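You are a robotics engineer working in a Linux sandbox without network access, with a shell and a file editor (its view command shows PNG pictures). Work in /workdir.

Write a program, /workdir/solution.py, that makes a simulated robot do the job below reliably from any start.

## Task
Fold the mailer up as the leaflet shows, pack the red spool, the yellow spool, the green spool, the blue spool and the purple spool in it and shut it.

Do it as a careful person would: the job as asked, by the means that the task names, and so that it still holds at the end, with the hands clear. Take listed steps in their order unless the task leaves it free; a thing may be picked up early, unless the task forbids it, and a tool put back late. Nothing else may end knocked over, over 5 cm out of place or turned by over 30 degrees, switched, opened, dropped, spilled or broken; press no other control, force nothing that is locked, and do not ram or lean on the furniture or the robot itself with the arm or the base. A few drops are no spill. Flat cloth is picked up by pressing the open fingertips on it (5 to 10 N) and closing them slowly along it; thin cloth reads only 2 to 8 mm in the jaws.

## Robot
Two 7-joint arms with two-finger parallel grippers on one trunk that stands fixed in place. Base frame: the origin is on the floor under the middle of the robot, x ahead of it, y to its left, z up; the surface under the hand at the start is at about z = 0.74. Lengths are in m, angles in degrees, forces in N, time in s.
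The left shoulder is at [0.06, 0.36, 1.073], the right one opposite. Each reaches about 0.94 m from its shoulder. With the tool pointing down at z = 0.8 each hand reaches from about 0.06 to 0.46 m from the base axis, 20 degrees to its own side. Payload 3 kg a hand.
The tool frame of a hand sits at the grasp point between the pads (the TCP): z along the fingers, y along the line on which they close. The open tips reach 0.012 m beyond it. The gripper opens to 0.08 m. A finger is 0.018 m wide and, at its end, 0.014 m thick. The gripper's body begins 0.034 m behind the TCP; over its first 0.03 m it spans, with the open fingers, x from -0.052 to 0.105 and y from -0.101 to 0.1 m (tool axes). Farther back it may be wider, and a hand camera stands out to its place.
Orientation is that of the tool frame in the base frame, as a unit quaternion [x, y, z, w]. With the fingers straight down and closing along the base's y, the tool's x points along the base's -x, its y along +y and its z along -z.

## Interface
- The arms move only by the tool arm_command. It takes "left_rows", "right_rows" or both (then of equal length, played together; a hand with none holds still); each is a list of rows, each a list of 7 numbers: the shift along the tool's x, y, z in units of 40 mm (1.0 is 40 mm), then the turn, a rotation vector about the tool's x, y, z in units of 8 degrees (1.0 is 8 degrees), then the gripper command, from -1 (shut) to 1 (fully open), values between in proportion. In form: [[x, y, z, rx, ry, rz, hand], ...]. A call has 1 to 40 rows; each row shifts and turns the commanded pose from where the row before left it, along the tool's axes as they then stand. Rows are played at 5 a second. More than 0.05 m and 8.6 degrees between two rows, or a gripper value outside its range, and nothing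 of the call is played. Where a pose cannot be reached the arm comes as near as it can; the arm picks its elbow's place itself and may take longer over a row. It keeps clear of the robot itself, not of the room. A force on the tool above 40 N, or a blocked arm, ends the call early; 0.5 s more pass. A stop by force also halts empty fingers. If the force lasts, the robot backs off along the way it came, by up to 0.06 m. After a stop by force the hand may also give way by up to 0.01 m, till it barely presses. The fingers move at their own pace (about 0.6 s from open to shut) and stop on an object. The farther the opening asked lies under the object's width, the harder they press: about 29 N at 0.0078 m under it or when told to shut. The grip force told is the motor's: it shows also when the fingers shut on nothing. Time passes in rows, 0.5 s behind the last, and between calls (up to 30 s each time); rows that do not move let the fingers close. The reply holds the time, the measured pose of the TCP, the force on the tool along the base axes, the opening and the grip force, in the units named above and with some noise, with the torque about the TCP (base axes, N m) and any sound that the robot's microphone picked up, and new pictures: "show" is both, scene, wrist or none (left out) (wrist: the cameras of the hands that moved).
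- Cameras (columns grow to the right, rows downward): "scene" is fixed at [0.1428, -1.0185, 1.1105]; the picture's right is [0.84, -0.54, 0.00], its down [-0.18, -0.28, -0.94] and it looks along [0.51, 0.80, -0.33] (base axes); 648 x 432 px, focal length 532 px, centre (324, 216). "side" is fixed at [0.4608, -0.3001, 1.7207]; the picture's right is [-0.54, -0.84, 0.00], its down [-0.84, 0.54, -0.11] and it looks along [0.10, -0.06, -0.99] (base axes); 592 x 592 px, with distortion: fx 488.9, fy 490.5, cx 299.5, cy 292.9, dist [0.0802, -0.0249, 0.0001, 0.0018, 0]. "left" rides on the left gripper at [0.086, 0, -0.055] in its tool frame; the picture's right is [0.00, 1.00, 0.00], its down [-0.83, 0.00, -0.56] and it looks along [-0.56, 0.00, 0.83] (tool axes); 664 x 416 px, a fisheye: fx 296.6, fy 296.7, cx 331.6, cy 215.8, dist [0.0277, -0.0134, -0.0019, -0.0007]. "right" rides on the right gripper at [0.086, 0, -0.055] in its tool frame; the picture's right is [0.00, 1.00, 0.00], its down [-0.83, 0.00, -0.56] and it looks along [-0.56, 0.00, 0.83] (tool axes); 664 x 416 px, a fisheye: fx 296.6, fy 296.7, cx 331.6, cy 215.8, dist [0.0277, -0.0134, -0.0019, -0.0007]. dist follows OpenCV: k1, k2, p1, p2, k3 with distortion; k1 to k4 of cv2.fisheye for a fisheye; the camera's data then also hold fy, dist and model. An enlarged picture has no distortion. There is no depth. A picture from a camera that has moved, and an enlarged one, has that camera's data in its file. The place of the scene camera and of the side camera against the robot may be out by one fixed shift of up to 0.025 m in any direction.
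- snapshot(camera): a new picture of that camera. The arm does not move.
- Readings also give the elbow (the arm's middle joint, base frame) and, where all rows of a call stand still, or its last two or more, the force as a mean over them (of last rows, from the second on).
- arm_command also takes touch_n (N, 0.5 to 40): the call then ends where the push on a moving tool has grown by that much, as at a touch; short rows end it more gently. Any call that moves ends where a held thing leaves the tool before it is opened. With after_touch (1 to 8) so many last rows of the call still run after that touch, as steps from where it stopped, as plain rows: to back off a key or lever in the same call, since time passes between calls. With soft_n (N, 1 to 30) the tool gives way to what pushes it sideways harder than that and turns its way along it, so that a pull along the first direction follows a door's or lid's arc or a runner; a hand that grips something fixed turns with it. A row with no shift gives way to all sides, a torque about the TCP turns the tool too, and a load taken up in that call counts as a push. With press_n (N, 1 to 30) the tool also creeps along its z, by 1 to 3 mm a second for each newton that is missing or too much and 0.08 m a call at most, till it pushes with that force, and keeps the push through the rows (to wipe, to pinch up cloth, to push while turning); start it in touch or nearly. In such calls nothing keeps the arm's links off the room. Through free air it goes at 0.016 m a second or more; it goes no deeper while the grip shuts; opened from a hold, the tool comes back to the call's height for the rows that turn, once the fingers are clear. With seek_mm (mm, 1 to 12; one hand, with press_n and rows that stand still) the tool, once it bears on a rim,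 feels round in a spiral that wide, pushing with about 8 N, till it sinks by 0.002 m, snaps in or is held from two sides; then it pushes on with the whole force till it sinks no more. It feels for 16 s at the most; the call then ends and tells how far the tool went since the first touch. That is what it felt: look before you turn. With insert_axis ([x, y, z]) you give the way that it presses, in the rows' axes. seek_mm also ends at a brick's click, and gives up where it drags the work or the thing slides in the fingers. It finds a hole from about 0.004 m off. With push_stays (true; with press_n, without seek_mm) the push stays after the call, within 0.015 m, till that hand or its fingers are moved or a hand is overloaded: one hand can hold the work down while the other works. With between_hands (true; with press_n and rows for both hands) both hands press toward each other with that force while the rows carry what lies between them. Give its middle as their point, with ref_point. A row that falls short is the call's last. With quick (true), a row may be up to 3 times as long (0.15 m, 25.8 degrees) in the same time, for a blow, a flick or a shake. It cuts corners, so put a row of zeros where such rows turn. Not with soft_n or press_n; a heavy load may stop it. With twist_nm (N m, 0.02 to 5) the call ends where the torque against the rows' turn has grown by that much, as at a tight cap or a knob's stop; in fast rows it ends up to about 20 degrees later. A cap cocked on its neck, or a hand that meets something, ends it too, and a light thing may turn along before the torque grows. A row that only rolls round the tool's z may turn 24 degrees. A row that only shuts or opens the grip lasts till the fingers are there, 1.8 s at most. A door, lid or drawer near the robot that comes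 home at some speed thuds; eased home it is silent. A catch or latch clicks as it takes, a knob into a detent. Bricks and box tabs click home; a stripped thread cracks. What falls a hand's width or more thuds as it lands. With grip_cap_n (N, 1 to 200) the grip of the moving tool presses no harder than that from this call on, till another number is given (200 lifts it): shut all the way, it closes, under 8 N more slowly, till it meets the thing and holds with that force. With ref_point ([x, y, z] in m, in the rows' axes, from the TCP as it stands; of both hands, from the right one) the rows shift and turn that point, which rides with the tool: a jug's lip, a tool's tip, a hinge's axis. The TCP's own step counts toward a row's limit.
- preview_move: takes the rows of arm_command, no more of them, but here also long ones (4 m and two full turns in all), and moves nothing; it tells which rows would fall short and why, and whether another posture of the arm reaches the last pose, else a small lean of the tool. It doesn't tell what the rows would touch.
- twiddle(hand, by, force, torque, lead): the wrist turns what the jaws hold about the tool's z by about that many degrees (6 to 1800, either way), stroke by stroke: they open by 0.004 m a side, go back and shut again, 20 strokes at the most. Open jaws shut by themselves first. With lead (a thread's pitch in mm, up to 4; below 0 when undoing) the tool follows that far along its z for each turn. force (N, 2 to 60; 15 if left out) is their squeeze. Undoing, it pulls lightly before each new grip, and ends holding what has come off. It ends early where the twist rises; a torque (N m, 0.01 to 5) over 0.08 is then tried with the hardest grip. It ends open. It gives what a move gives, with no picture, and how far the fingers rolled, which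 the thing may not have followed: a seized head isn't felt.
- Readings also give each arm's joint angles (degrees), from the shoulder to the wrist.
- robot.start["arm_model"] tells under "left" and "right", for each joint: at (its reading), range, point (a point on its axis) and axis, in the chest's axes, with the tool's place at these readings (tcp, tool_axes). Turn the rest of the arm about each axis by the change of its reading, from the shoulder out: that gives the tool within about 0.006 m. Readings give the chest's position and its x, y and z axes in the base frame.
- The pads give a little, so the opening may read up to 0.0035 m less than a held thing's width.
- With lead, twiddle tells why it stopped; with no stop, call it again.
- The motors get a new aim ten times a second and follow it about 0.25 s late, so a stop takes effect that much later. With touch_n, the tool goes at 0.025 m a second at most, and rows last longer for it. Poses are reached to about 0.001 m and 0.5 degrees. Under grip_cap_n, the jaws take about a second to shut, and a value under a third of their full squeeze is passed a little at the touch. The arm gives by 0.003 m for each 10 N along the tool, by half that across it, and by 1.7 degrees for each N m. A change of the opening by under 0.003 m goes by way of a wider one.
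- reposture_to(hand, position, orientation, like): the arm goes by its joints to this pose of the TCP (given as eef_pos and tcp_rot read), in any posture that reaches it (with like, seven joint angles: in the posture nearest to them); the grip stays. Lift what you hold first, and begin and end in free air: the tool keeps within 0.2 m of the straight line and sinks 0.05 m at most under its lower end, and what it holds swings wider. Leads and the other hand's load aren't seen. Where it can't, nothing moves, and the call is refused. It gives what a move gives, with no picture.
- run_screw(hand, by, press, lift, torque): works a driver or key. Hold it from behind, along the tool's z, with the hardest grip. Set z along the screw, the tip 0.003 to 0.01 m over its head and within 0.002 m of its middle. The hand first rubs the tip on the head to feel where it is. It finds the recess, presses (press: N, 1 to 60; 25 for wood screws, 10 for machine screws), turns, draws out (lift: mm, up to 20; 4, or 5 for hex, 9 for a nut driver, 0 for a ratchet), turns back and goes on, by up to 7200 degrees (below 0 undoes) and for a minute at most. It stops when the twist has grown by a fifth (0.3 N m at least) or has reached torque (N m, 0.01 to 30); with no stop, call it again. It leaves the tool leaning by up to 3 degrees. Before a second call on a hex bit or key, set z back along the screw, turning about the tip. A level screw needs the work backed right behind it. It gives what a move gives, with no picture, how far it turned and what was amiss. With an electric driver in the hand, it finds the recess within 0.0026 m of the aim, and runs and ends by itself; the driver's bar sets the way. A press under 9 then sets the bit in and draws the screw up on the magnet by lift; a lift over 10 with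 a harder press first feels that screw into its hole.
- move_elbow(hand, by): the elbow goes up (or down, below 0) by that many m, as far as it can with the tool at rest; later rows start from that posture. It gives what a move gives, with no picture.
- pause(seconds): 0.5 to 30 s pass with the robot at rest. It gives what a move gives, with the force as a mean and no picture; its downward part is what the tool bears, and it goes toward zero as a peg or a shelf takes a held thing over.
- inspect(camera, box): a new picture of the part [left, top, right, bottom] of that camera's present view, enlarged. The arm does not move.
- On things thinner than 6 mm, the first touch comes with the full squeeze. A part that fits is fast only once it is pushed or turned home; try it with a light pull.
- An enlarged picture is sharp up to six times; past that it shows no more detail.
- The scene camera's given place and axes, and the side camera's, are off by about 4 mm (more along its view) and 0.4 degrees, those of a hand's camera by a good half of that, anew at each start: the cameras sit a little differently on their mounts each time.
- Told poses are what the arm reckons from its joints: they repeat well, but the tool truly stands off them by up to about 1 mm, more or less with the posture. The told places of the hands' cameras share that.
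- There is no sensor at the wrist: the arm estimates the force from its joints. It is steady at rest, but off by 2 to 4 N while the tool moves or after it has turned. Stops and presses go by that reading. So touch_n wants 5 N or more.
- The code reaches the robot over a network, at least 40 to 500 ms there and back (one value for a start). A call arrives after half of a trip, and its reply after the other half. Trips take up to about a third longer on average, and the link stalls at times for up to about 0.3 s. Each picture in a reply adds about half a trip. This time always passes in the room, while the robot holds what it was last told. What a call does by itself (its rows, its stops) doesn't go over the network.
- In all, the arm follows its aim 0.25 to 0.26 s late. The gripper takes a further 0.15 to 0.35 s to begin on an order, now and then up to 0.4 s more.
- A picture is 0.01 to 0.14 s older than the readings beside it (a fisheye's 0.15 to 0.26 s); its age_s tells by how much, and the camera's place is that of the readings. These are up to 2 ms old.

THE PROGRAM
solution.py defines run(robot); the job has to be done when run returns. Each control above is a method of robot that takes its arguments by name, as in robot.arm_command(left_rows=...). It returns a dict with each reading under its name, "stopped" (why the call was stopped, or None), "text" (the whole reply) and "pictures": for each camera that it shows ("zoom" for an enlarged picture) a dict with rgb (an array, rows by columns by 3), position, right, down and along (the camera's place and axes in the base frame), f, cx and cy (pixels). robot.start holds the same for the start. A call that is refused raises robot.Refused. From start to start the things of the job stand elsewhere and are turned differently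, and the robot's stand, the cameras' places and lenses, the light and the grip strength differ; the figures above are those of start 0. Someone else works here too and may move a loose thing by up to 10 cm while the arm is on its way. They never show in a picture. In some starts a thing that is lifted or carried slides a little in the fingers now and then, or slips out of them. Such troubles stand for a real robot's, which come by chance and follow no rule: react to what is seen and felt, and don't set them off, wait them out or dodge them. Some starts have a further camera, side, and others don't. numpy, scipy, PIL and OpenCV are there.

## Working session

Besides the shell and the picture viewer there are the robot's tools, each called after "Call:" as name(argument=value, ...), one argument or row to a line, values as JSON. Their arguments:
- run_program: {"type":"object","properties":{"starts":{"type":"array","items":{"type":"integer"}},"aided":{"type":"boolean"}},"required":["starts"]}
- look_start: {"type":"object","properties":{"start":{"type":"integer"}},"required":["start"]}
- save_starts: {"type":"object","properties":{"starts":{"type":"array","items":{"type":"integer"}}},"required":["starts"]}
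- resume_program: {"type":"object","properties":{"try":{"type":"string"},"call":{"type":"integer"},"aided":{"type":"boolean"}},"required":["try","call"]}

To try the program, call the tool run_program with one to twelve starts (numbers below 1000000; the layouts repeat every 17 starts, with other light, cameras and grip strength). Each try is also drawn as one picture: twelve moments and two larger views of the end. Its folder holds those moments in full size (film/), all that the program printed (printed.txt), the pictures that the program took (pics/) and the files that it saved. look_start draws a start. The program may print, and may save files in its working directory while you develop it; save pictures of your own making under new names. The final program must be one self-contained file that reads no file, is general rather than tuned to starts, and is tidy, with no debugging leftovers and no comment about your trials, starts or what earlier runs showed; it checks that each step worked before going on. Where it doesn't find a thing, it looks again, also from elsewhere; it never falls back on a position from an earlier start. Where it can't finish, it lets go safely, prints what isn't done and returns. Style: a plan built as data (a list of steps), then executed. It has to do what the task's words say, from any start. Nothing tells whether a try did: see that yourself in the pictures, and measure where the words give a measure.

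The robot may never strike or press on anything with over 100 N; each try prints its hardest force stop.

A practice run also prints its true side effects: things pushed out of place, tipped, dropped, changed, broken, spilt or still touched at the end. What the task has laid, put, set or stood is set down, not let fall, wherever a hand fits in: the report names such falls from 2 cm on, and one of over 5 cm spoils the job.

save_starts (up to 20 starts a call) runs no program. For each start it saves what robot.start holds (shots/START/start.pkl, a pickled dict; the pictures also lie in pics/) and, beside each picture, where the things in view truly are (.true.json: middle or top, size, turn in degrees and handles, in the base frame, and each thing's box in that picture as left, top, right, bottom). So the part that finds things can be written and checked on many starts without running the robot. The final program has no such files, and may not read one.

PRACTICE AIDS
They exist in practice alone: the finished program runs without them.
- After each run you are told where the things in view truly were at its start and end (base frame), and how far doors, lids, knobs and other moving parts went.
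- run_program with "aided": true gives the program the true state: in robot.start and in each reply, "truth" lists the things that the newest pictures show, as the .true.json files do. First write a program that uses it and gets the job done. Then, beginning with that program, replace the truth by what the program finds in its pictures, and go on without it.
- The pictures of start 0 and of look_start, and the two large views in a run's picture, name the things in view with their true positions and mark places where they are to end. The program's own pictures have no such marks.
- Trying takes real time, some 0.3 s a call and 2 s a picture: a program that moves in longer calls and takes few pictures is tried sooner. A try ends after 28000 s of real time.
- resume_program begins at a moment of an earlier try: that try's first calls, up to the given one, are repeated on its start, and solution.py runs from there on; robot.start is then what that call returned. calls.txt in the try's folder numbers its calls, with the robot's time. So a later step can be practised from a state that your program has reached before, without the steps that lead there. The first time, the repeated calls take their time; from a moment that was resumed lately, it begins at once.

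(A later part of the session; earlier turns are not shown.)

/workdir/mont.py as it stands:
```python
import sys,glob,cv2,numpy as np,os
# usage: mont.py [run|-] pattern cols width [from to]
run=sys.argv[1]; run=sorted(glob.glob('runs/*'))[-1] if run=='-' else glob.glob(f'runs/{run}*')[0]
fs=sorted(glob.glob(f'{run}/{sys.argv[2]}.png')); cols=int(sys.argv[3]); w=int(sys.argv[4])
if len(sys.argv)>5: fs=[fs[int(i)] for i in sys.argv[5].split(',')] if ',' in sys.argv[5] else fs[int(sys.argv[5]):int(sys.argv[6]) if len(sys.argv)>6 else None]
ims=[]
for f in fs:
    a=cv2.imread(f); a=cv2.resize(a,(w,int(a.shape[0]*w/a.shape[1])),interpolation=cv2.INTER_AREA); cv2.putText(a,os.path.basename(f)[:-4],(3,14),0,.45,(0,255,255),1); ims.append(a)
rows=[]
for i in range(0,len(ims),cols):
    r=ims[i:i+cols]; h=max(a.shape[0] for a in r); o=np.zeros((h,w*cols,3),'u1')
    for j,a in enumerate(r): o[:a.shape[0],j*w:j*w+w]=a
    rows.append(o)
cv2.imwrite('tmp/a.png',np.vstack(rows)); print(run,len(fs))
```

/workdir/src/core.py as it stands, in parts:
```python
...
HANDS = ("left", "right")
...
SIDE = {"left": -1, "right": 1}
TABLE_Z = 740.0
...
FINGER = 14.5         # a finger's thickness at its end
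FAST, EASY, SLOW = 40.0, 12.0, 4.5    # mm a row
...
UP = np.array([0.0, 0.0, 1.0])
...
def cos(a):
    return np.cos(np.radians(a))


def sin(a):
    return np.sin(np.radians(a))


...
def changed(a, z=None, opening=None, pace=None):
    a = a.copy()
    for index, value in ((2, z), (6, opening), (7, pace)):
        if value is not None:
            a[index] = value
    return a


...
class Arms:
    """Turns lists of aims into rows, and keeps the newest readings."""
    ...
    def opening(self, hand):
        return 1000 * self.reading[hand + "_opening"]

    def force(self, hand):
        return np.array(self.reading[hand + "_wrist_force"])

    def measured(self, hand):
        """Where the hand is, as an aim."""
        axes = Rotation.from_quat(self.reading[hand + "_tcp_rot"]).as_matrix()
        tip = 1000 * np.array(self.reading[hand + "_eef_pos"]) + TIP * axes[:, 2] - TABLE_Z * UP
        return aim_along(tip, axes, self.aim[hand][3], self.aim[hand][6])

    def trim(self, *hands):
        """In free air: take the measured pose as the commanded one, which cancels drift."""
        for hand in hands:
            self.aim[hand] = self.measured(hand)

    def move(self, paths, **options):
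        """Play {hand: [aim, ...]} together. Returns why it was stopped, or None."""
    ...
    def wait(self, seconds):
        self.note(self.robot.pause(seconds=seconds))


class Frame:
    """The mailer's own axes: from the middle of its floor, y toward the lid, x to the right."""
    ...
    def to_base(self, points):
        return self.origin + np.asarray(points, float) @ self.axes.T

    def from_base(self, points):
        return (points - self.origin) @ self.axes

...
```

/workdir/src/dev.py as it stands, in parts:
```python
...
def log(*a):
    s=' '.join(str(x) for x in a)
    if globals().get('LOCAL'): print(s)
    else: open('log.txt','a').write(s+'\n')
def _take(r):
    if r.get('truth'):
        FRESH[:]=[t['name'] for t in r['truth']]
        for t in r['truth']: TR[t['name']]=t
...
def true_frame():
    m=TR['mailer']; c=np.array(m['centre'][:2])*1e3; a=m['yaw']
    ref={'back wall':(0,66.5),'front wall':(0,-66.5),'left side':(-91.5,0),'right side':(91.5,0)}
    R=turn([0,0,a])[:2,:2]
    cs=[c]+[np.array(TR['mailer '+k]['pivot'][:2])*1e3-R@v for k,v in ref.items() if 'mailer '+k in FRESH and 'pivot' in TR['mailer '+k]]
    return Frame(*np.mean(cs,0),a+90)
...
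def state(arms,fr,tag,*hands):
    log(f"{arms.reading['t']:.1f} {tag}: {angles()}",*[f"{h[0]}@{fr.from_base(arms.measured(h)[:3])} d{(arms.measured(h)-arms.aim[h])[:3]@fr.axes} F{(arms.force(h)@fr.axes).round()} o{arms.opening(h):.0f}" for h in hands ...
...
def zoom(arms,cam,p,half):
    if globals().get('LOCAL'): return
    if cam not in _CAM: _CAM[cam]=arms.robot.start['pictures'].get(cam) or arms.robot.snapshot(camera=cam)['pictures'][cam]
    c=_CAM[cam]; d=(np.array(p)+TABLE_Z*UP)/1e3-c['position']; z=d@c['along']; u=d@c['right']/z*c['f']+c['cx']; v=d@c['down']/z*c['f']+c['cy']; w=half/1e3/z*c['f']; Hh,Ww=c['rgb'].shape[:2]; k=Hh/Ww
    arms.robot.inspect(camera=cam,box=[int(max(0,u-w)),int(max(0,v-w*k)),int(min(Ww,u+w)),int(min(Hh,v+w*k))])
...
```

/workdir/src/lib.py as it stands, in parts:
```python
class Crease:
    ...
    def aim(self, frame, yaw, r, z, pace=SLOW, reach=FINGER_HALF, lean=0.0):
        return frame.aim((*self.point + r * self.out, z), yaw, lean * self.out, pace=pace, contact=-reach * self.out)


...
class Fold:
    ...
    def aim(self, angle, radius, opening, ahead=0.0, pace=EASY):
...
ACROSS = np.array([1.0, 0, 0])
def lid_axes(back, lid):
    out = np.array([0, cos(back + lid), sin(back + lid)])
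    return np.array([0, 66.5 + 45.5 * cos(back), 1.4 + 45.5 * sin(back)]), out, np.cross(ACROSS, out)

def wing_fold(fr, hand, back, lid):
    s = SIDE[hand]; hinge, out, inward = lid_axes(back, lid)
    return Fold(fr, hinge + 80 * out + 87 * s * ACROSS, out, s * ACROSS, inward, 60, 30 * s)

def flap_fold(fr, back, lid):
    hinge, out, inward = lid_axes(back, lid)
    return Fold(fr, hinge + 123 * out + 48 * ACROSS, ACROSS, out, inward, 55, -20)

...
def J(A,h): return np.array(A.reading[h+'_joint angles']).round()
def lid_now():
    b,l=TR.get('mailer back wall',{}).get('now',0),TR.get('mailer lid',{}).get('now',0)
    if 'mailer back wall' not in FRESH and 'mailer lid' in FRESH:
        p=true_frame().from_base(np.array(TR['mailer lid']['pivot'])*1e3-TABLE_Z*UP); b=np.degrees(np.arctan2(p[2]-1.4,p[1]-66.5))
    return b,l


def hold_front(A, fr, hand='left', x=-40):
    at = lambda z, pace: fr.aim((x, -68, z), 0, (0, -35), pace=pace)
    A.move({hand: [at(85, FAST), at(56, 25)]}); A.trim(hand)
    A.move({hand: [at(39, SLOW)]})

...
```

```bash
cd /workdir
./calls 035 4; cat > e18.py <<'E'
def flap(A):
    fr=true_frame(); h='right'
    fr=Frame(482,-204,1); W={k:wing_fold(fr,k,42,14) for k in HANDS}; log([(W[k].aim(0,-16,0,1.5)-A.aim[k]).round() for k in HANDS]); A.aim['left'][6]=0
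    A.move({h:[W[h].aim(0,-16,34,9)]*3+[W[h].aim(0,50,34,9)]}); state(A,fr,'rest',h)
    f=flap_fold(true_frame(),*lid_now())
    up=W[h].aim(0,50,34,9,FAST); up[:3]+=fr.axes@W[h].along*95
    A.move({h:[up,f.aim(0,62,44,pace=FAST),f.aim(0,26,44)]+[f.aim(0,26,0)]*5}); state(A,fr,'pinched',h); log(J(A,h))
    A.move({h:[f.aim(a,26,0) for a in np.linspace(0,106,16)[1:]]}); state(A,fr,' turned',h); log(J(A,h))
    zoom(A,'scene',A.measured(h)[:3],200)
    A.move({h:[f.aim(a,26,0) for a in np.linspace(106,55,9)[1:]]})
    k='left'; A.move({k:[W[k].aim(0,-16,34,9)]*3+[W[k].aim(0,60,34,9)]})
    A.move({h:[f.aim(55,26,25)]*3+[f.aim(55,60,25)]}); state(A,fr,' let go',h); log(J(A,h))
def shut(A):
    fr=true_frame(); h='right'; T=25
    def push(b,l,s,off=0,pace=EASY):
        hinge,out,inw=lid_axes(b,l)
        return fr.aim(hinge+s*out-(1.4+off)*inw+45*ACROSS,90,(0,T),80,pace,contact=(0,-40-FINGER))
    bridge=lambda e,gap=1,dz=0,pace=SLOW:fr.aim((45,67.9+gap-80*cos(T),48.4+(80*cos(T)-1.4-gap)*np.tan(np.radians(e))+dz),90,(0,T),80,pace,contact=(0,-40))
    b,l=lid_now(); start=push(b,l,85,30,FAST)
    A.move({h:[changed(A.aim[h],z=210),changed(start,z=210),start],'left':[fr.aim((-170,0,130),-10,(-10,-10))]})
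    hold_front(A,fr); state(A,fr,'hold','left'); log(J(A,h))
    A.move({h:[push(*p,85,pace=20) for p in np.linspace((b,l),(90,15),8)]+[push(90,a,85+a/10) for a in range(20,46,5)]}); state(A,fr,'45',h)
    fr=true_frame()
    A.move({h:[push(90,a,85+a/10) for a in (50,55)]+[bridge(30,4)]}); state(A,fr,'30',h)
    zoom(A,'scene',fr.to_base((0,0,60)),130)
    def tuck(e,phi,r=27,pace=SLOW):
        p=(-40,66.5-123*cos(e)-r*cos(phi)-1.4*sin(phi),46.9+123*sin(e)-r*sin(phi)+1.4*cos(phi))
        return fr.aim(p,0,(0,-15),pace=pace,contact=(0,9))
    k='left'
    A.move({k:[fr.aim((-40,-72,52),0,(0,-35),pace=SLOW),fr.aim((-40,-105,65),0,(0,-30)),tuck(21,10,45,FAST)]}); A.trim(k)
    A.move({h:[bridge(21,4),bridge(21,1)]}); state(A,fr,'21',h)
    A.move({k:[tuck(21,a) for a in (20,35,50,65,80,88)]}); state(A,fr,'tucked',*HANDS)
    A.move({k:[tuck(14,88,22)],h:[bridge(14)]}); state(A,fr,'14',*HANDS)
    zoom(A,'scene',fr.to_base((0,0,60)),130)
    A.move({k:[fr.aim((-40,-100,60),0,(0,-15),pace=EASY)]}); state(A,fr,'off',h)
    A.move({h:[bridge(12,4),bridge(0,4)]}); state(A,fr,'0',h)
    A.move({h:[bridge(0,4,-3)]}); state(A,fr,'-3',h)
    A.wait(3)
    A.move({h:[bridge(0,6,10),bridge(0,10,70,20)]}); state(A,fr,'free',h)
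    A.wait(5); state(A,fr,'later',h)
    zoom(A,'scene',fr.to_base((0,0,60)),130)
def main(robot):
    A=Arms(robot); _take(robot.start); flap(A); shut(A)
E
./mk e18.py
```

```text
/workdir/runs/035_start9
97 272.1;98 273.9;99 275.7 s pause;100 278.5;
```

Call:
resume_program(
  try="035_start9",
  call=99,
  aided=true,
)

```text
start 9: the program ran to its end; ended at 319 s after 13 calls; force stops 1, the hardest at 47 N; side effects: sample box lid is still touched; sample box right dust is still touched; sample box left dust is still touched; picture: runs/036_start9/film.png
truly, at the start (base frame, m): mailer middle [0.538, -0.371, 0.741], turned -69.0 degrees; red spool middle [0.544, -0.568, 0.751], turned -3.0 degrees; mailer inside top [0.539, -0.371, 0.743], turned -69.0 degrees; yellow spool middle [0.657, -0.544, 0.751], turned -110.0 degrees; green spool middle [0.42, -0.554, 0.751], turned 93.0 degrees; blue spool middle [0.515, -0.116, 0.751], turned 23.0 degrees; purple spool middle [0.619, -0.074, 0.751], turned -94.0 degrees; mailer right front ear middle [0.492, -0.51, 0.741], turned to -0.0 degrees (shut 90.0, open 0.0); mailer inner wall middle [0.406, -0.421, 0.741], turned to 0.0 degrees (shut 90.0, open 0.0); mailer wall top middle [0.43, -0.412, 0.741], turned to -0.0 degrees (shut 90.0, open 0.0); mailer left back ear middle [0.581, -0.233, 0.741], turned to 0.0 degrees (shut 90.0, open 0.0); mailer left side middle [0.497, -0.264, 0.741], turned to 0.0 degrees (shut 90.0, open 0.0); mailer front wall middle [0.454, -0.403, 0.741], turned to -0.0 degrees (shut 90.0, open 0.0); mailer right side middle [0.578, -0.478, 0.741], turned to 0.0 degrees (shut 90.0, open 0.0); mailer left lid wing middle [0.666, -0.212, 0.741], turned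 to 0.0 degrees (shut 90.0, open 0.0); mailer left front ear middle [0.412, -0.297, 0.741], turned to -0.0 degrees (shut 90.0, open 0.0)
truly, at the end (base frame, m): mailer middle [0.365, -0.17, 0.744], turned -95.0 degrees; red spool middle [0.544, -0.568, 0.751], turned -3.0 degrees; mailer inside top [0.367, -0.17, 0.745], turned -95.0 degrees; yellow spool middle [0.657, -0.544, 0.751], turned -110.0 degrees; green spool middle [0.42, -0.554, 0.751], turned 93.0 degrees; blue spool middle [0.45, 0.081, 0.751], turned 23.0 degrees; purple spool middle [0.559, 0.08, 0.751], turned -94.0 degrees; mailer back wall middle [0.431, -0.176, 0.776], turned to 82.0 degrees (shut 90.0, open 0.0); mailer left back ear middle [0.43, -0.11, 0.776], turned to 90.7 degrees (shut 90.0, open 0.0); mailer lid middle [0.404, -0.175, 0.854], turned to 25.7 degrees (shut 90.0, open 0.0); mailer right back ear middle [0.419, -0.242, 0.775], turned to 88.9 degrees (shut 90.0, open 0.0); mailer right lid wing middle [0.38, -0.259, 0.848], turned to 93.5 degrees (shut 90.0, open 0.0); mailer left side middle [0.37, -0.079, 0.767], turned to 89.1 degrees (shut 90.0, open 0.0); mailer inner wall middle [0.303, -0.165, 0.758], turned to 90.6 degrees (shut 90.0, open 0.0); mailer wall top middle [0.296, -0.165, 0.779], turned to 88.5 degrees (shut 90.0, open 0.0); mailer front wall middle [0.296, -0.164, 0.756], turned to 89.3 degrees (shut 90.0, open 0.0)
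truly, parts that move: mailer right front ear turns from 90 (shut) to 0 (open) degrees: -0 at the start, -0 to 90 on the way, 89.6 at the end; mailer inner wall turns from 90 (shut) to 0 (open) degrees: 0 at the start, 0 to 91.1 on the way, 90.6 at the end; mailer wall top turns from 90 (shut) to 0 (open) degrees: -0 at the start, -0 to 89.7 on the way, 88.5 at the end; mailer left back ear turns from 90 (shut) to 0 (open) degrees: 0 at the start, 0 to 91 on the way, 90.7 at the end; mailer left side turns from 90 (shut) to 0 (open) degrees: 0 at the start, 0 to 89.2 on the way, 89.1 at the end; mailer front wall turns from 90 (shut) to 0 (open) degrees: -0 at the start, -0 to 90.5 on the way, 89.3 at the end; mailer right side turns from 90 (shut) to 0 (open) degrees: 0 at the start, 0 to 89.2 on the way, 89.1 at the end; mailer left lid wing turns from 90 (shut) to 0 (open) degrees: 0 at the start, -0.1 to 172 on the way, 103.5 at the end
```

```bash
cd /workdir && ./lg; python3 mont.py - 'pics/*zoom' 2 600
```

```text
[array([1., -0., -1., 1., -0., -0., -5., -28]), array([0., 1., -1., -1., -1., 0., -4., -28])]
278.3 rest: bw=43 llw=172 l=12 rlw=103 |483,-198,4 y-89 t2 r@[135.9 137.1 103.3] d[-1.1 -0.5 0.1] F[-2 -1 1] o34
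286.9 pinched: bw=43 llw=172 l=12 rlw=103 |484,-199,4 y-88 t2 r@[41.7 187.3 153.8] d[-0.3 0.2 -0.2] F[-3 -8 11] o3
[5 45 -8 79 39 94 87]
290.7 turned: bw=42 llw=172 l=14 lf=106 rlw=103 |484,-202,3 y-88 t1 r@[42.6 148.7 141.9] d[0.6 1.1 0.7] F[-2 2 15] o3
[6 19 -2 138 140 57 -64]
299.6 let go: bw=43 llw=104 l=7 lf=55 rlw=103 |485,-198,1 y-89 t0 r@[41.8 152.4 188 ] d[-0.3 0.6 -1.2] F[-2 -3 10] o25
[9 12 -2 128 66 36 35]
312.1 hold: bw=38 lf=55 |449,-190,1 y-92 t0 l@[-39.8 -68 38.9] d[0.2 0 -0.1] F[-1 -0 2] o0
[5 58 7 66 -3 81 -79]
315.8 45: bw=51 l=23 lf=74 rlw=103 |378,-172,1 y-100 t0 r@[43.5 55.7 88.2] d[-1.5 2.1 0.1] F[2 -0 1] o80
 STOP stopped in row 12 (left hand): the force on the tool passed its limit at 47 N (the readings are from after the stop); the commanded pose is now the measured one
TROUBLE stop [('run', 323), ('main', 371), ('shut', 352), ('move', 113), ('note', 299)]
runs/036_start9 1
```

```bash
cd /workdir && ./calls 036 14; ls runs/036_start9/film; python3 mont.py - 'film/*' 3 420 5 11
```

```text
/workdir/runs/036_start9
99 275.7 s pause;100 278.3;101 286.9;102 290.7;103 291.0 s snapshot;104 291.4 s inspect;105 294.0;106 296.8;107 299.6;108 308.4;109 310.4;110 312.1;111 315.8;112 318.9;
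00_181s.png
01_192s.png
02_203s.png
03_215s.png
04_228s.png
05_242s.png
06_258s.png
07_272s.png
08_287s.png
09_291s.png
10_308s.png
11_319s.png
runs/036_start9 6
```

View /workdir/tmp/a.png

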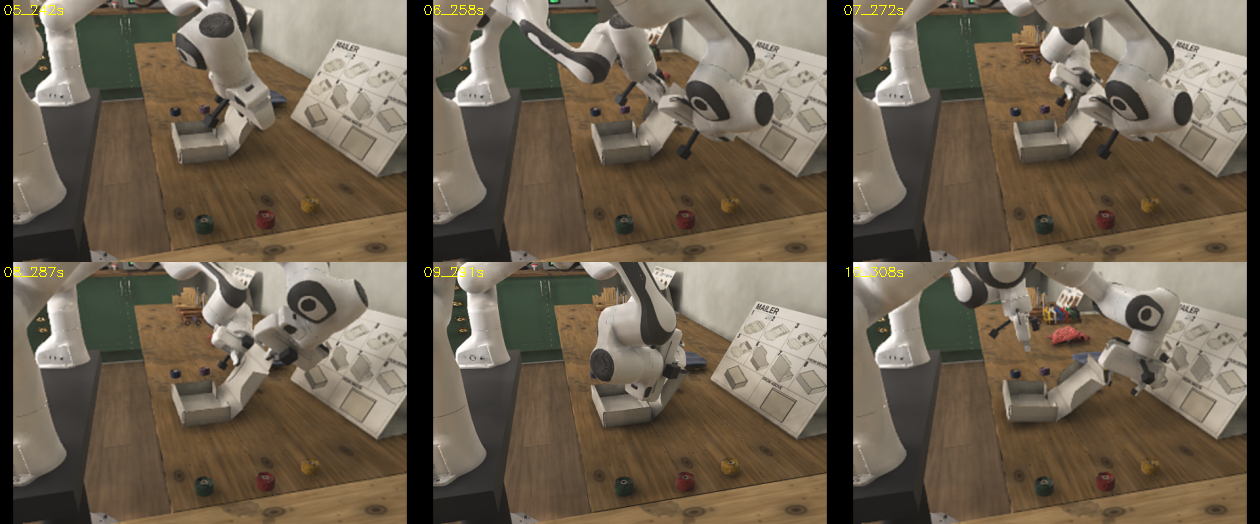

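```bash
cd /workdir && python3 - <<'E'
s=open('e18.py').read()
a=s.index("    b,l=lid_now(); start="); b=s.index("    fr=true_frame()\n    A.move({h:[push(90,a,85+a/10) for a in (50")
s=s[:a]+'''    b,l=lid_now(); start=push(b,l,110,0,FAST); start[:3]+=fr.axes@[0,32,0]
    A.move({h:[changed(A.aim[h],z=210),changed(start,z=210)]})
    hold_front(A,fr); state(A,fr,'hold','left'); log(J(A,h))
    if A.force('left')[2]<10: return
    A.move({h:[start]+[push(*p,pace=20) for p in np.linspace((b,l,110),(90,15,95),8)]+[push(90,a,90) for a in range(20,46,5)]}); state(A,fr,'45',h,'left')
'''+s[b:]
s=s.replace("    zoom(A,'scene',A.measured(h)[:3],200)\n","").replace("push(90,a,85+a/10)","push(90,a,90)")
s=s.replace("def main","""def pack(A):
    fr=true_frame()
    A.move({'right':[changed(A.aim['right'],z=210),fr.aim((220,20,150),60)],'left':[fr.aim((-220,60,150),-30)]}); A.trim(*HANDS)
    for c,h,x,y,yaw in (('red','right',-47,-9,90),('yellow','right',0,-9,90),('green','right',47,-9,90),('blue','left',30,33,0),('purple','left',-30,33,0)):
        p=np.array(TR[c+' spool']['centre'][:2])*1e3; at=lambda z,o,pace=FAST:aim((*p,z),90 if h=='right' else 0,opening=o,pace=pace)
        A.move({h:[at(75,62),at(30,62),at(6,62,EASY)]+[at(6,28)]*4}); o=A.opening(h)
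        fr=true_frame(); to=lambda z,o=28,pace=FAST:fr.aim((x,y,z),yaw,opening=o,pace=pace)
        A.move({h:[at(72,28),fr.aim((150*SIDE[h],-10,72),yaw,opening=28),to(72),to(20,pace=20),to(8.5,pace=SLOW)]+[to(8.5,45)]*3+[to(72,45,25),fr.aim((170*SIDE[h],-10,75),yaw,opening=45)]})
        state(A,fr,c+f' {o:.0f} '+str(true_frame().from_base(np.array(TR[c+' spool']['centre'])*1e3-TABLE_Z*UP)))
def main""").replace("flap(A); shut(A)","flap(A); pack(A); shut(A)")
open('e18.py','w').write(s)
E
./mk e18.py
```

```text
(no output)
```

Call:
resume_program(
  try="035_start9",
  call=99,
  aided=true,
)

```text
start 9: the program ran to its end; ended at 389 s after 31 calls; force stops 1, the hardest at 45 N; side effects: sample box lid is still touched; picture: runs/037_start9/film.png
truly, at the start (base frame, m): mailer middle [0.538, -0.371, 0.741], turned -69.0 degrees; red spool middle [0.544, -0.568, 0.751], turned -3.0 degrees; mailer inside top [0.539, -0.371, 0.743], turned -69.0 degrees; yellow spool middle [0.657, -0.544, 0.751], turned -110.0 degrees; green spool middle [0.42, -0.554, 0.751], turned 93.0 degrees; blue spool middle [0.515, -0.116, 0.751], turned 23.0 degrees; purple spool middle [0.619, -0.074, 0.751], turned -94.0 degrees; mailer right front ear middle [0.492, -0.51, 0.741], turned to -0.0 degrees (shut 90.0, open 0.0); mailer inner wall middle [0.406, -0.421, 0.741], turned to 0.0 degrees (shut 90.0, open 0.0); mailer wall top middle [0.43, -0.412, 0.741], turned to -0.0 degrees (shut 90.0, open 0.0); mailer left back ear middle [0.581, -0.233, 0.741], turned to 0.0 degrees (shut 90.0, open 0.0); mailer left side middle [0.497, -0.264, 0.741], turned to 0.0 degrees (shut 90.0, open 0.0); mailer front wall middle [0.454, -0.403, 0.741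], turned to -0.0 degrees (shut 90.0, open 0.0); mailer right side middle [0.578, -0.478, 0.741], turned to 0.0 degrees (shut 90.0, open 0.0); mailer left lid wing middle [0.666, -0.212, 0.741], turned to 0.0 degrees (shut 90.0, open 0.0); mailer left front ear middle [0.412, -0.297, 0.741], turned to -0.0 degrees (shut 90.0, open 0.0)
truly, at the end (base frame, m): mailer middle [0.493, -0.206, 0.741], turned -102.0 degrees; red spool middle [0.492, -0.157, 0.754], turned -15.0 degrees; mailer inside top [0.495, -0.206, 0.743], turned -102.0 degrees; yellow spool middle [0.482, -0.202, 0.754], turned -122.0 degrees; green spool middle [0.472, -0.25, 0.754], turned 81.0 degrees; blue spool middle [0.522, -0.243, 0.754], turned 11.0 degrees; purple spool middle [0.533, -0.182, 0.754], turned -106.0 degrees; mailer lid middle [0.504, -0.208, 0.809], turned to 70.5 degrees (shut 90.0, open 0.0); mailer back wall middle [0.559, -0.22, 0.764], turned to 87.9 degrees (shut 90.0, open 0.0); mailer right back ear middle [0.542, -0.284, 0.764], turned to 89.4 degrees (shut 90.0, open 0.0); mailer lid flap middle [0.431, -0.193, 0.83], turned to 25.9 degrees (shut 90.0, open 0.0); mailer wall top middle [0.431, -0.193, 0.787], turned to 88.4 degrees (shut 90.0, open 0.0); mailer right lid wing middle [0.478, -0.288, 0.795], turned to 102.9 degrees (shut 90.0, open 0.0); mailer front wall middle [0.428, -0.192, 0.764], turned to 89.3 degrees (shut 90.0, open 0.0); mailer inner wall middle [0.435, -0.193, 0.765], turned to 90.7 degrees (shut 90.0, open 0.0); mailer right side middle [0.474, -0.296, 0.764], turned to 89.1 degrees (shut 90.0, open 0.0)
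truly, parts that move: mailer right front ear turns from 90 (shut) to 0 (open) degrees: -0 at the start, -0 to -0 on the way, -0 at the end; mailer inner wall turns from 90 (shut) to 0 (open) degrees: 0 at the start, 0 to 90.7 on the way, 90.7 at the end; mailer wall top turns from 90 (shut) to 0 (open) degrees: -0 at the start, -0 to 88.5 on the way, 88.4 at the end; mailer left back ear turns from 90 (shut) to 0 (open) degrees: 0 at the start, 0 to 90.9 on the way, 90.8 at the end; mailer left side turns from 90 (shut) to 0 (open) degrees: 0 at the start, 0 to 89.1 on the way, 89.1 at the end; mailer front wall turns from 90 (shut) to 0 (open) degrees: -0 at the start, -0 to 90 on the way, 89.3 at the end; mailer right side turns from 90 (shut) to 0 (open) degrees: 0 at the start, 0 to 89.1 on the way, 89.1 at the end; mailer left lid wing turns from 90 (shut) to 0 (open) degrees: 0 at the start, 0 to 172 on the way, 103.5 at the end
```

```bash
cd /workdir && ./lg | tail -n +8; python3 mont.py - 'pics/*zoom' 3 500
```

```text
[9 12 -2 128 67 36 34]
317.3 red 37 [-46.6 -9 14 ]: bw=43 llw=104 rlw=103 |483,-197,1 y-89 t0
329.1 yellow 37 [-1.4 -8.8 14 ]: bw=42 llw=104 rlw=103 |481,-197,1 y-89 t0
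339.7 green 37 [47.6 -9.2 14 ]: bw=42 llw=104 rlw=103 |480,-197,1 y-89 t0
351.5 blue 37 [29.4 34.1 14 ]: llw=104 rlw=103 (bw42) |480,-197,1 y-89 t0
361.9 purple 37 [-30.6 33.2 14 ]: llw=104 rlw=103 (bw42) |480,-197,1 y-89 t0
369.4 hold: bw=42 lf=53 |480,-198,1 y-89 t0 l@[-39.1 -68.3 46.7] d[0.9 -0.3 7.7] F[-6 -3 21] o0
[11 54 -3 50 5 101 -83]
374.2 45: bw=91 l=44 lf=53 rlw=103 |480,-198,1 y-89 t0 r@[45.4 52.9 89.8] d[0.4 -0.3 1.3] F[-0 -0 -0] o80 l@[-38.8 -68.6 46.5] d[1.2 -0.6 7.5] F[-5 -2 20] o0
376.0 30: bw=91 l=58 lf=-2 rlw=103 |481,-200,1 y-91 t0 r@[46.8 36.8 72.3] d[1.8 1.2 2.1] F[3 4 2] o80
380.9 21: bw=91 l=66 lf=14 rlw=103 |478,-200,1 y-93 t0 r@[46.2 32.6 59.5] d[1.2 -0.1 1.1] F[-1 -0 0] o80
384.5 tucked: bw=89 l=66 lf=50 rlw=103 |492,-206,1 y-102 t0 l@[-42.5 -62.9 58.6] d[-2.5 -3.6 -3.1] F[-7 -13 -2] o0 r@[47.6 37.8 64.2] d[2.6 5.2 5.8] F[5 11 7] o80
385.9 14: bw=87 l=71 lf=49 rlw=103 |493,-206,1 y-102 t0 l@[-40.9 -64.2 52 ] d[-0.9 -0.4 -0.4] F[-4 -5 2] o0 r@[47.6 39 61.7] d[2.6 6.3 12.7] F[7 2 26] o80
387.9 off: bw=89 l=69 lf=26 rlw=103 |492,-206,1 y-102 t0 r@[46.6 37.7 61.2] d[1.6 5.1 12.3] F[5 -0 24] o78
 STOP stopped in row 4 (right hand): the force on the tool passed its limit at 45 N (the readings are from after the stop); the commanded pose is now the measured one
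TROUBLE stop [('run', 323), ('main', 380), ('shut', 364), ('move', 113), ('note', 299)]
runs/037_start9 2
```

View /workdir/tmp/a.png

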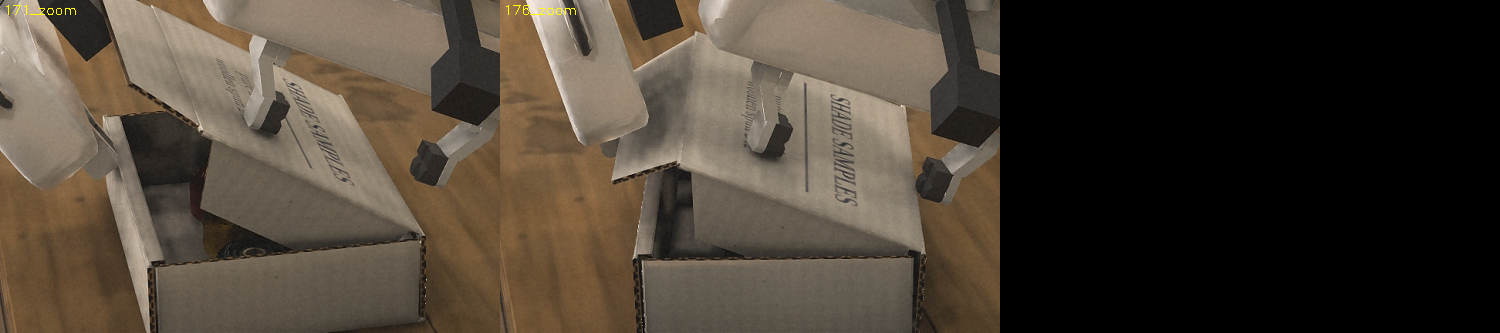

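```bash
cd /workdir && ./calls 037 18
```

```text
/workdir/runs/037_start9
113 343.7;114 351.5;115 355.6;116 361.9;117 365.4;118 367.8;119 369.4;120 374.2;121 376.0;122 376.3 s snapshot;123 376.8 s inspect;124 379.3;125 380.9;126 384.5;127 385.9;128 386.2 s inspect;129 387.9;130 389.3;
```

```bash
cd /workdir
cat > e19.py <<'E'
def shut(A):
    fr=true_frame(); h='right'; k='left'; T=25; d=np.array([-sin(15),cos(15)])
    def push(b,l,s,pace=EASY):
        hinge,out,inw=lid_axes(b,l)
        return fr.aim(hinge+s*out-3*inw+32*ACROSS,105,T*d,80,pace,contact=-(40+FINGER)*d)
    bridge=lambda e,gap=1,dz=0,pace=SLOW:fr.aim((29,gap,48.4+(68.5-gap)*np.tan(np.radians(e))+dz),105,T*d,80,pace,contact=-40*d)
    b,l=lid_now(); start=push(b,l,110,FAST); start[:3]+=fr.axes@[0,32,0]
    at=lambda z,pace,y=-68:fr.aim((-108,y,z),0,(0,-37),80,pace)
    A.move({h:[changed(A.aim[h],z=210),changed(start,z=210)],k:[at(85,FAST),at(56,25)]}); A.trim(*HANDS)
    A.move({k:[at(40,SLOW)]}); state(A,fr,'hold',k)
    if A.force(k)[2]<8: return
    A.move({h:[start]+[push(*p,pace=20) for p in np.linspace((b,l,110),(90,15,95),8)]+[push(90,a,90) for a in np.linspace(20,53,7)]}); state(A,fr,'53',h,k)
    fr=true_frame()
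    def tuck(e,phi,r=27,pace=SLOW):
        p=(-15,66.5-123*cos(e)-r*cos(phi)-1.4*sin(phi),46.9+123*sin(e)-r*sin(phi)+1.4*cos(phi))
        return fr.aim(p,0,(0,-23),76,pace,contact=(0,9))
    A.move({k:[at(52,SLOW,-72),at(60,20,-110),fr.aim((-15,-112,75),0,(0,-23),76)]}); A.trim(k); state(A,fr,'alone',h)
    A.move({h:[bridge(30,4),bridge(21,4),bridge(21,1)]}); state(A,fr,'21',h)
    A.move({k:[tuck(21,0,42,EASY)]+[tuck(21,a) for a in (5,20,35,50,65,80,88)]}); state(A,fr,'tucked',*HANDS)
    zoom(A,'scene',fr.to_base((0,0,60)),130)
    A.move({k:[tuck(14,88,20)],h:[bridge(14)]}); state(A,fr,'14',*HANDS)
    A.move({k:[fr.aim((-15,-100,60),0,(0,-23),76,pace=EASY)]}); state(A,fr,'off',h)
    if A.force(h)[2]>15: return
    A.move({h:[bridge(12,4),bridge(0,4)]}); state(A,fr,'0',h)
    A.move({h:[bridge(0,4,-4)]}); state(A,fr,'-4',h)
    A.wait(3)
    A.move({h:[bridge(0,6,10),bridge(0,10,70,20)]}); state(A,fr,'free',h)
    A.wait(5); state(A,fr,'later',h)
    zoom(A,'scene',fr.to_base((0,0,60)),130)
def main(robot):
    A=Arms(robot); _take(robot.start); TR.setdefault('mailer back wall',{'now':42}); TR.setdefault('mailer lid',{'now':7}); shut(A)
E
./mk e19.py
```

```text
(no output)
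```

Call:
resume_program(
  try="037_start9",
  call=116,
  aided=true,
)

```text
start 9: the program ran to its end; ended at 389 s after 11 calls; force stops 1, the hardest at 46 N; side effects: sample box lid is still touched; picture: runs/038_start9/film.png
truly, at the start (base frame, m): mailer middle [0.538, -0.371, 0.741], turned -69.0 degrees; red spool middle [0.544, -0.568, 0.751], turned -3.0 degrees; mailer inside top [0.539, -0.371, 0.743], turned -69.0 degrees; yellow spool middle [0.657, -0.544, 0.751], turned -110.0 degrees; green spool middle [0.42, -0.554, 0.751], turned 93.0 degrees; blue spool middle [0.515, -0.116, 0.751], turned 23.0 degrees; purple spool middle [0.619, -0.074, 0.751], turned -94.0 degrees; mailer right front ear middle [0.492, -0.51, 0.741], turned to -0.0 degrees (shut 90.0, open 0.0); mailer inner wall middle [0.406, -0.421, 0.741], turned to 0.0 degrees (shut 90.0, open 0.0); mailer wall top middle [0.43, -0.412, 0.741], turned to -0.0 degrees (shut 90.0, open 0.0); mailer left back ear middle [0.581, -0.233, 0.741], turned to 0.0 degrees (shut 90.0, open 0.0); mailer left side middle [0.497, -0.264, 0.741], turned to 0.0 degrees (shut 90.0, open 0.0); mailer front wall middle [0.454, -0.403, 0.741], turned to -0.0 degrees (shut 90.0, open 0.0); mailer right side middle [0.578, -0.478, 0.741], turned to 0.0 degrees (shut 90.0, open 0.0); mailer left lid wing middle [0.666, -0.212, 0.741], turned to 0.0 degrees (shut 90.0, open 0.0); mailer left front ear middle [0.412, -0.297, 0.741], turned to -0.0 degrees (shut 90.0, open 0.0)
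truly, at the end (base frame, m): mailer middle [0.479, -0.197, 0.741], turned -89.0 degrees; red spool middle [0.47, -0.15, 0.754], turned -3.0 degrees; mailer inside top [0.481, -0.197, 0.743], turned -89.0 degrees; yellow spool middle [0.47, -0.196, 0.754], turned -110.0 degrees; green spool middle [0.47, -0.244, 0.754], turned 94.0 degrees; blue spool middle [0.516, -0.226, 0.754], turned 24.0 degrees; purple spool middle [0.514, -0.165, 0.754], turned -93.0 degrees; mailer lid middle [0.49, -0.197, 0.804], turned to 78.0 degrees (shut 90.0, open 0.0); mailer back wall middle [0.548, -0.196, 0.764], turned to 85.5 degrees (shut 90.0, open 0.0); mailer wall top middle [0.416, -0.197, 0.787], turned to 88.9 degrees (shut 90.0, open 0.0); mailer lid flap middle [0.426, -0.197, 0.804], turned to 88.7 degrees (shut 90.0, open 0.0); mailer front wall middle [0.412, -0.198, 0.764], turned to 89.3 degrees (shut 90.0, open 0.0); mailer right back ear middle [0.543, -0.263, 0.764], turned to 89.2 degrees (shut 90.0, open 0.0); mailer inner wall middle [0.42, -0.197, 0.765], turned to 90.2 degrees (shut 90.0, open 0.0); mailer right lid wing middle [0.484, -0.28, 0.789], turned to 103.2 degrees (shut 90.0, open 0.0); mailer left back ear middle [0.542, -0.13, 0.764], turned to 89.2 degrees (shut 90.0, open 0.0)
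truly, parts that move: mailer right front ear turns from 90 (shut) to 0 (open) degrees: -0 at the start, -0 to 89.6 on the way, 89.6 at the end; mailer inner wall turns from 90 (shut) to 0 (open) degrees: 0 at the start, 0 to 90.6 on the way, 90.2 at the end; mailer wall top turns from 90 (shut) to 0 (open) degrees: -0 at the start, -0 to 88.9 on the way, 88.9 at the end; mailer left back ear turns from 90 (shut) to 0 (open) degrees: 0 at the start, 0 to 90.9 on the way, 89.2 at the end; mailer left side turns from 90 (shut) to 0 (open) degrees: 0 at the start, 0 to 89.1 on the way, 89.1 at the end; mailer front wall turns from 90 (shut) to 0 (open) degrees: -0 at the start, -0 to 89.4 on the way, 89.3 at the end; mailer right side turns from 90 (shut) to 0 (open) degrees: 0 at the start, 0 to 89.1 on the way, 89.1 at the end; mailer left lid wing turns from 90 (shut) to 0 (open) degrees: 0 at the start, 0 to 172 on the way, 103.4 at the end
```

```bash
cd /workdir && ./lg; python3 mont.py - 'pics/*zoom' 2 600
```

```text
368.5 hold: bw=42 l=7 lf=53 rlw=103 |480,-198,1 y-89 t0 l@[-107.3 -68 45.8] d[0.7 -0 5.8] F[-4 -2 16] o80
373.7 53: bw=91 llw=103 l=52 lf=53 rlw=103 |480,-198,2 y-89 t0 r@[20.1 43.5 81.2] d[0.9 -0.7 0.8] F[0 -0 -1] o80 l@[-107.2 -68.3 45.5] d[0.8 -0.3 5.5] F[-3 -3 15] o80
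376.3 alone: bw=91 l=50 lf=53 rlw=103 |478,-198,1 y-90 t0 r@[19.8 43.6 81.1] d[1.3 -0.6 0.7] F[1 1 -1] o80
378.5 21: bw=91 l=66 lf=53 rlw=103 |476,-198,1 y-90 t0 r@[20.3 36.2 58 ] d[0.7 0.2 0.6] F[0 0 -1] o80
382.7 tucked: bw=90 l=70 lf=101 rlw=103 |482,-197,2 y-89 t0 l@[-14.5 -61.1 60.6] d[0.5 -2.2 0 ] F[-0 -4 4] o76 r@[20.8 36.5 57.7] d[1.2 0.5 0.3] F[-0 3 -3] o80
385.0 14: bw=90 l=73 lf=96 rlw=103 |482,-197,1 y-89 t0 l@[-15.1 -64 53.2] d[-0.1 -0.8 -0 ] F[-0 -3 4] o76 r@[20.3 37 51.8] d[0.7 1 3.5] F[1 2 5] o80
386.6 off: bw=89 l=74 lf=93 rlw=103 |481,-197,1 y-89 t0 r@[20.5 36.4 51.2] d[0.9 0.3 2.9] F[1 0 5] o80
 STOP stopped in row 5 (right hand): the force on the tool passed its limit at 46 N (the readings are from after the stop); the commanded pose is now the measured one
TROUBLE stop [('run', 323), ('main', 359), ('shut', 352), ('move', 113), ('note', 299)]
runs/038_start9 1
```

```bash
cd /workdir && python3 - <<'E'
s=open('e19.py').read()
s=s.replace("(5,20,35,50,65,80,88)","(5,20,35,50,65,80,95)").replace("A.move({k:[tuck(14,88,20)],h:[bridge(14)]})","A.move({k:[tuck(17,98,25),tuck(13,102,19)],h:[bridge(16,0),bridge(11,0)]})").replace("bridge(21,4),bridge(21,1)","bridge(20,4),bridge(20,0)").replace("bridge(12,4),bridge(0,4)","bridge(10,3),bridge(3,3)]}); state(A,fr,'3',h)\n    if A.force(h)[2]>18: return\n    A.move({h:[bridge(0,3)")
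open('e19.py','w').write(s)
E
./mk e19.py
```

```text
(no output)
```

Call:
resume_program(
  try="037_start9",
  call=116,
  aided=true,
)

```text
start 9: the program ran to its end; ended at 403 s after 17 calls; force stops 0; side effects: none; picture: runs/039_start9/film.png
truly, at the start (base frame, m): mailer middle [0.538, -0.371, 0.741], turned -69.0 degrees; red spool middle [0.544, -0.568, 0.751], turned -3.0 degrees; mailer inside top [0.539, -0.371, 0.743], turned -69.0 degrees; yellow spool middle [0.657, -0.544, 0.751], turned -110.0 degrees; green spool middle [0.42, -0.554, 0.751], turned 93.0 degrees; blue spool middle [0.515, -0.116, 0.751], turned 23.0 degrees; purple spool middle [0.619, -0.074, 0.751], turned -94.0 degrees; mailer right front ear middle [0.492, -0.51, 0.741], turned to -0.0 degrees (shut 90.0, open 0.0); mailer inner wall middle [0.406, -0.421, 0.741], turned to 0.0 degrees (shut 90.0, open 0.0); mailer wall top middle [0.43, -0.412, 0.741], turned to -0.0 degrees (shut 90.0, open 0.0); mailer left back ear middle [0.581, -0.233, 0.741], turned to 0.0 degrees (shut 90.0, open 0.0); mailer left side middle [0.497, -0.264, 0.741], turned to 0.0 degrees (shut 90.0, open 0.0); mailer front wall middle [0.454, -0.403, 0.741], turned to -0.0 degrees (shut 90.0, open 0.0); mailer right side middle [0.578, -0.478, 0.741], turned to 0.0 degrees (shut 90.0, open 0.0); mailer left lid wing middle [0.666, -0.212, 0.741], turned to 0.0 degrees (shut 90.0, open 0.0); mailer left front ear middle [0.412, -0.297, 0.741], turned to -0.0 degrees (shut 90.0, open 0.0)
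truly, at the end (base frame, m): mailer middle [0.48, -0.197, 0.741], turned -89.0 degrees; red spool middle [0.469, -0.151, 0.754], turned -3.0 degrees; mailer inside top [0.481, -0.197, 0.743], turned -89.0 degrees; yellow spool middle [0.47, -0.197, 0.754], turned -110.0 degrees; green spool middle [0.47, -0.245, 0.754], turned 94.0 degrees; blue spool middle [0.516, -0.227, 0.754], turned 24.0 degrees; purple spool middle [0.514, -0.166, 0.754], turned -93.0 degrees; mailer wall top middle [0.416, -0.198, 0.787], turned to 88.5 degrees (shut 90.0, open 0.0); mailer front wall middle [0.413, -0.198, 0.764], turned to 89.3 degrees (shut 90.0, open 0.0); mailer inner wall middle [0.42, -0.198, 0.765], turned to 90.6 degrees (shut 90.0, open 0.0); mailer lid flap middle [0.424, -0.198, 0.765], turned to 85.3 degrees (shut 90.0, open 0.0); mailer lid middle [0.487, -0.197, 0.785], turned to 94.3 degrees (shut 90.0, open 0.0); mailer back wall middle [0.547, -0.196, 0.764], turned to 87.4 degrees (shut 90.0, open 0.0); mailer right front ear middle [0.417, -0.262, 0.764], turned to 89.6 degrees (shut 90.0, open 0.0); mailer right back ear middle [0.544, -0.263, 0.764], turned to 89.4 degrees (shut 90.0, open 0.0); mailer right lid wing middle [0.486, -0.281, 0.768], turned to 102.5 degrees (shut 90.0, open 0.0)
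truly, parts that move: mailer right front ear turns from 90 (shut) to 0 (open) degrees: -0 at the start, -0 to 89.6 on the way, 89.6 at the end; mailer inner wall turns from 90 (shut) to 0 (open) degrees: 0 at the start, 0 to 90.6 on the way, 90.6 at the end; mailer wall top turns from 90 (shut) to 0 (open) degrees: -0 at the start, -0 to 88.5 on the way, 88.5 at the end; mailer left back ear turns from 90 (shut) to 0 (open) degrees: 0 at the start, 0 to 90.8 on the way, 89.4 at the end; mailer left side turns from 90 (shut) to 0 (open) degrees: 0 at the start, 0 to 89.1 on the way, 89.1 at the end; mailer front wall turns from 90 (shut) to 0 (open) degrees: -0 at the start, -0 to 89.4 on the way, 89.3 at the end; mailer right side turns from 90 (shut) to 0 (open) degrees: 0 at the start, 0 to 89.1 on the way, 89.1 at the end; mailer left lid wing turns from 90 (shut) to 0 (open) degrees: 0 at the start, 0 to 103.5 on the way, 103.4 at the end
```

```bash
cd /workdir && ./lg | tail -n +4; python3 mont.py - 'pics/*zoom' 2 600
```

```text
378.7 21: bw=91 l=66 lf=53 rlw=103 |474,-198,1 y-91 t0 r@[19.8 35.2 57.5] d[0.2 0.1 1.1] F[1 -0 -1] o80
383.1 tucked: bw=89 l=72 lf=109 rlw=103 |482,-197,2 y-89 t0 l@[-14.5 -57.9 60.1] d[0.5 -2.2 -0.4] F[0 -6 4] o76 r@[19.5 36.6 57.4] d[-0.1 1.6 1 ] F[1 4 -5] o80
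385.6 14: bw=90 l=76 lf=107 rlw=103 |482,-197,1 y-89 t0 l@[-15.2 -59.8 50.7] d[-0.2 -0.7 -1.5] F[-1 -5 2] o76 r@[19.4 36.7 48.3] d[-0.2 1.7 3.5] F[0 3 5] o80
387.2 off: bw=87 l=80 lf=94 rlw=103 |479,-197,1 y-89 t0 r@[19.8 34.8 46.4] d[0.2 -0.2 1.6] F[1 -0 0] o80
388.6 3: bw=87 l=88 lf=90 rlw=103 |479,-197,1 y-89 t0 r@[19.4 37.5 36.2] d[-0.2 -0.5 1.2] F[0 -2 -0] o80
389.6 0: bw=87 l=91 lf=88 rlw=103 |479,-197,1 y-89 t0 r@[19.5 37.2 33.5] d[-0.1 -0.8 2 ] F[1 -2 1] o80
390.6 -4: bw=87 l=94 lf=86 rlw=102 |480,-197,1 y-89 t0 r@[19.4 38.5 30 ] d[-0.2 -0.5 2.5] F[0 -2 2] o80
396.9 free: bw=87 l=94 lf=85 rlw=102 |480,-197,1 y-89 t0 r@[20 45 101.9] d[0.4 -0 0.4] F[1 -2 -4] o80
402.6 later: bw=87 l=94 lf=85 rlw=102 |480,-197,1 y-89 t0 r@[19.7 45.2 102.8] d[0.1 0.2 1.3] F[2 0 -2] o80
runs/039_start9 2
```

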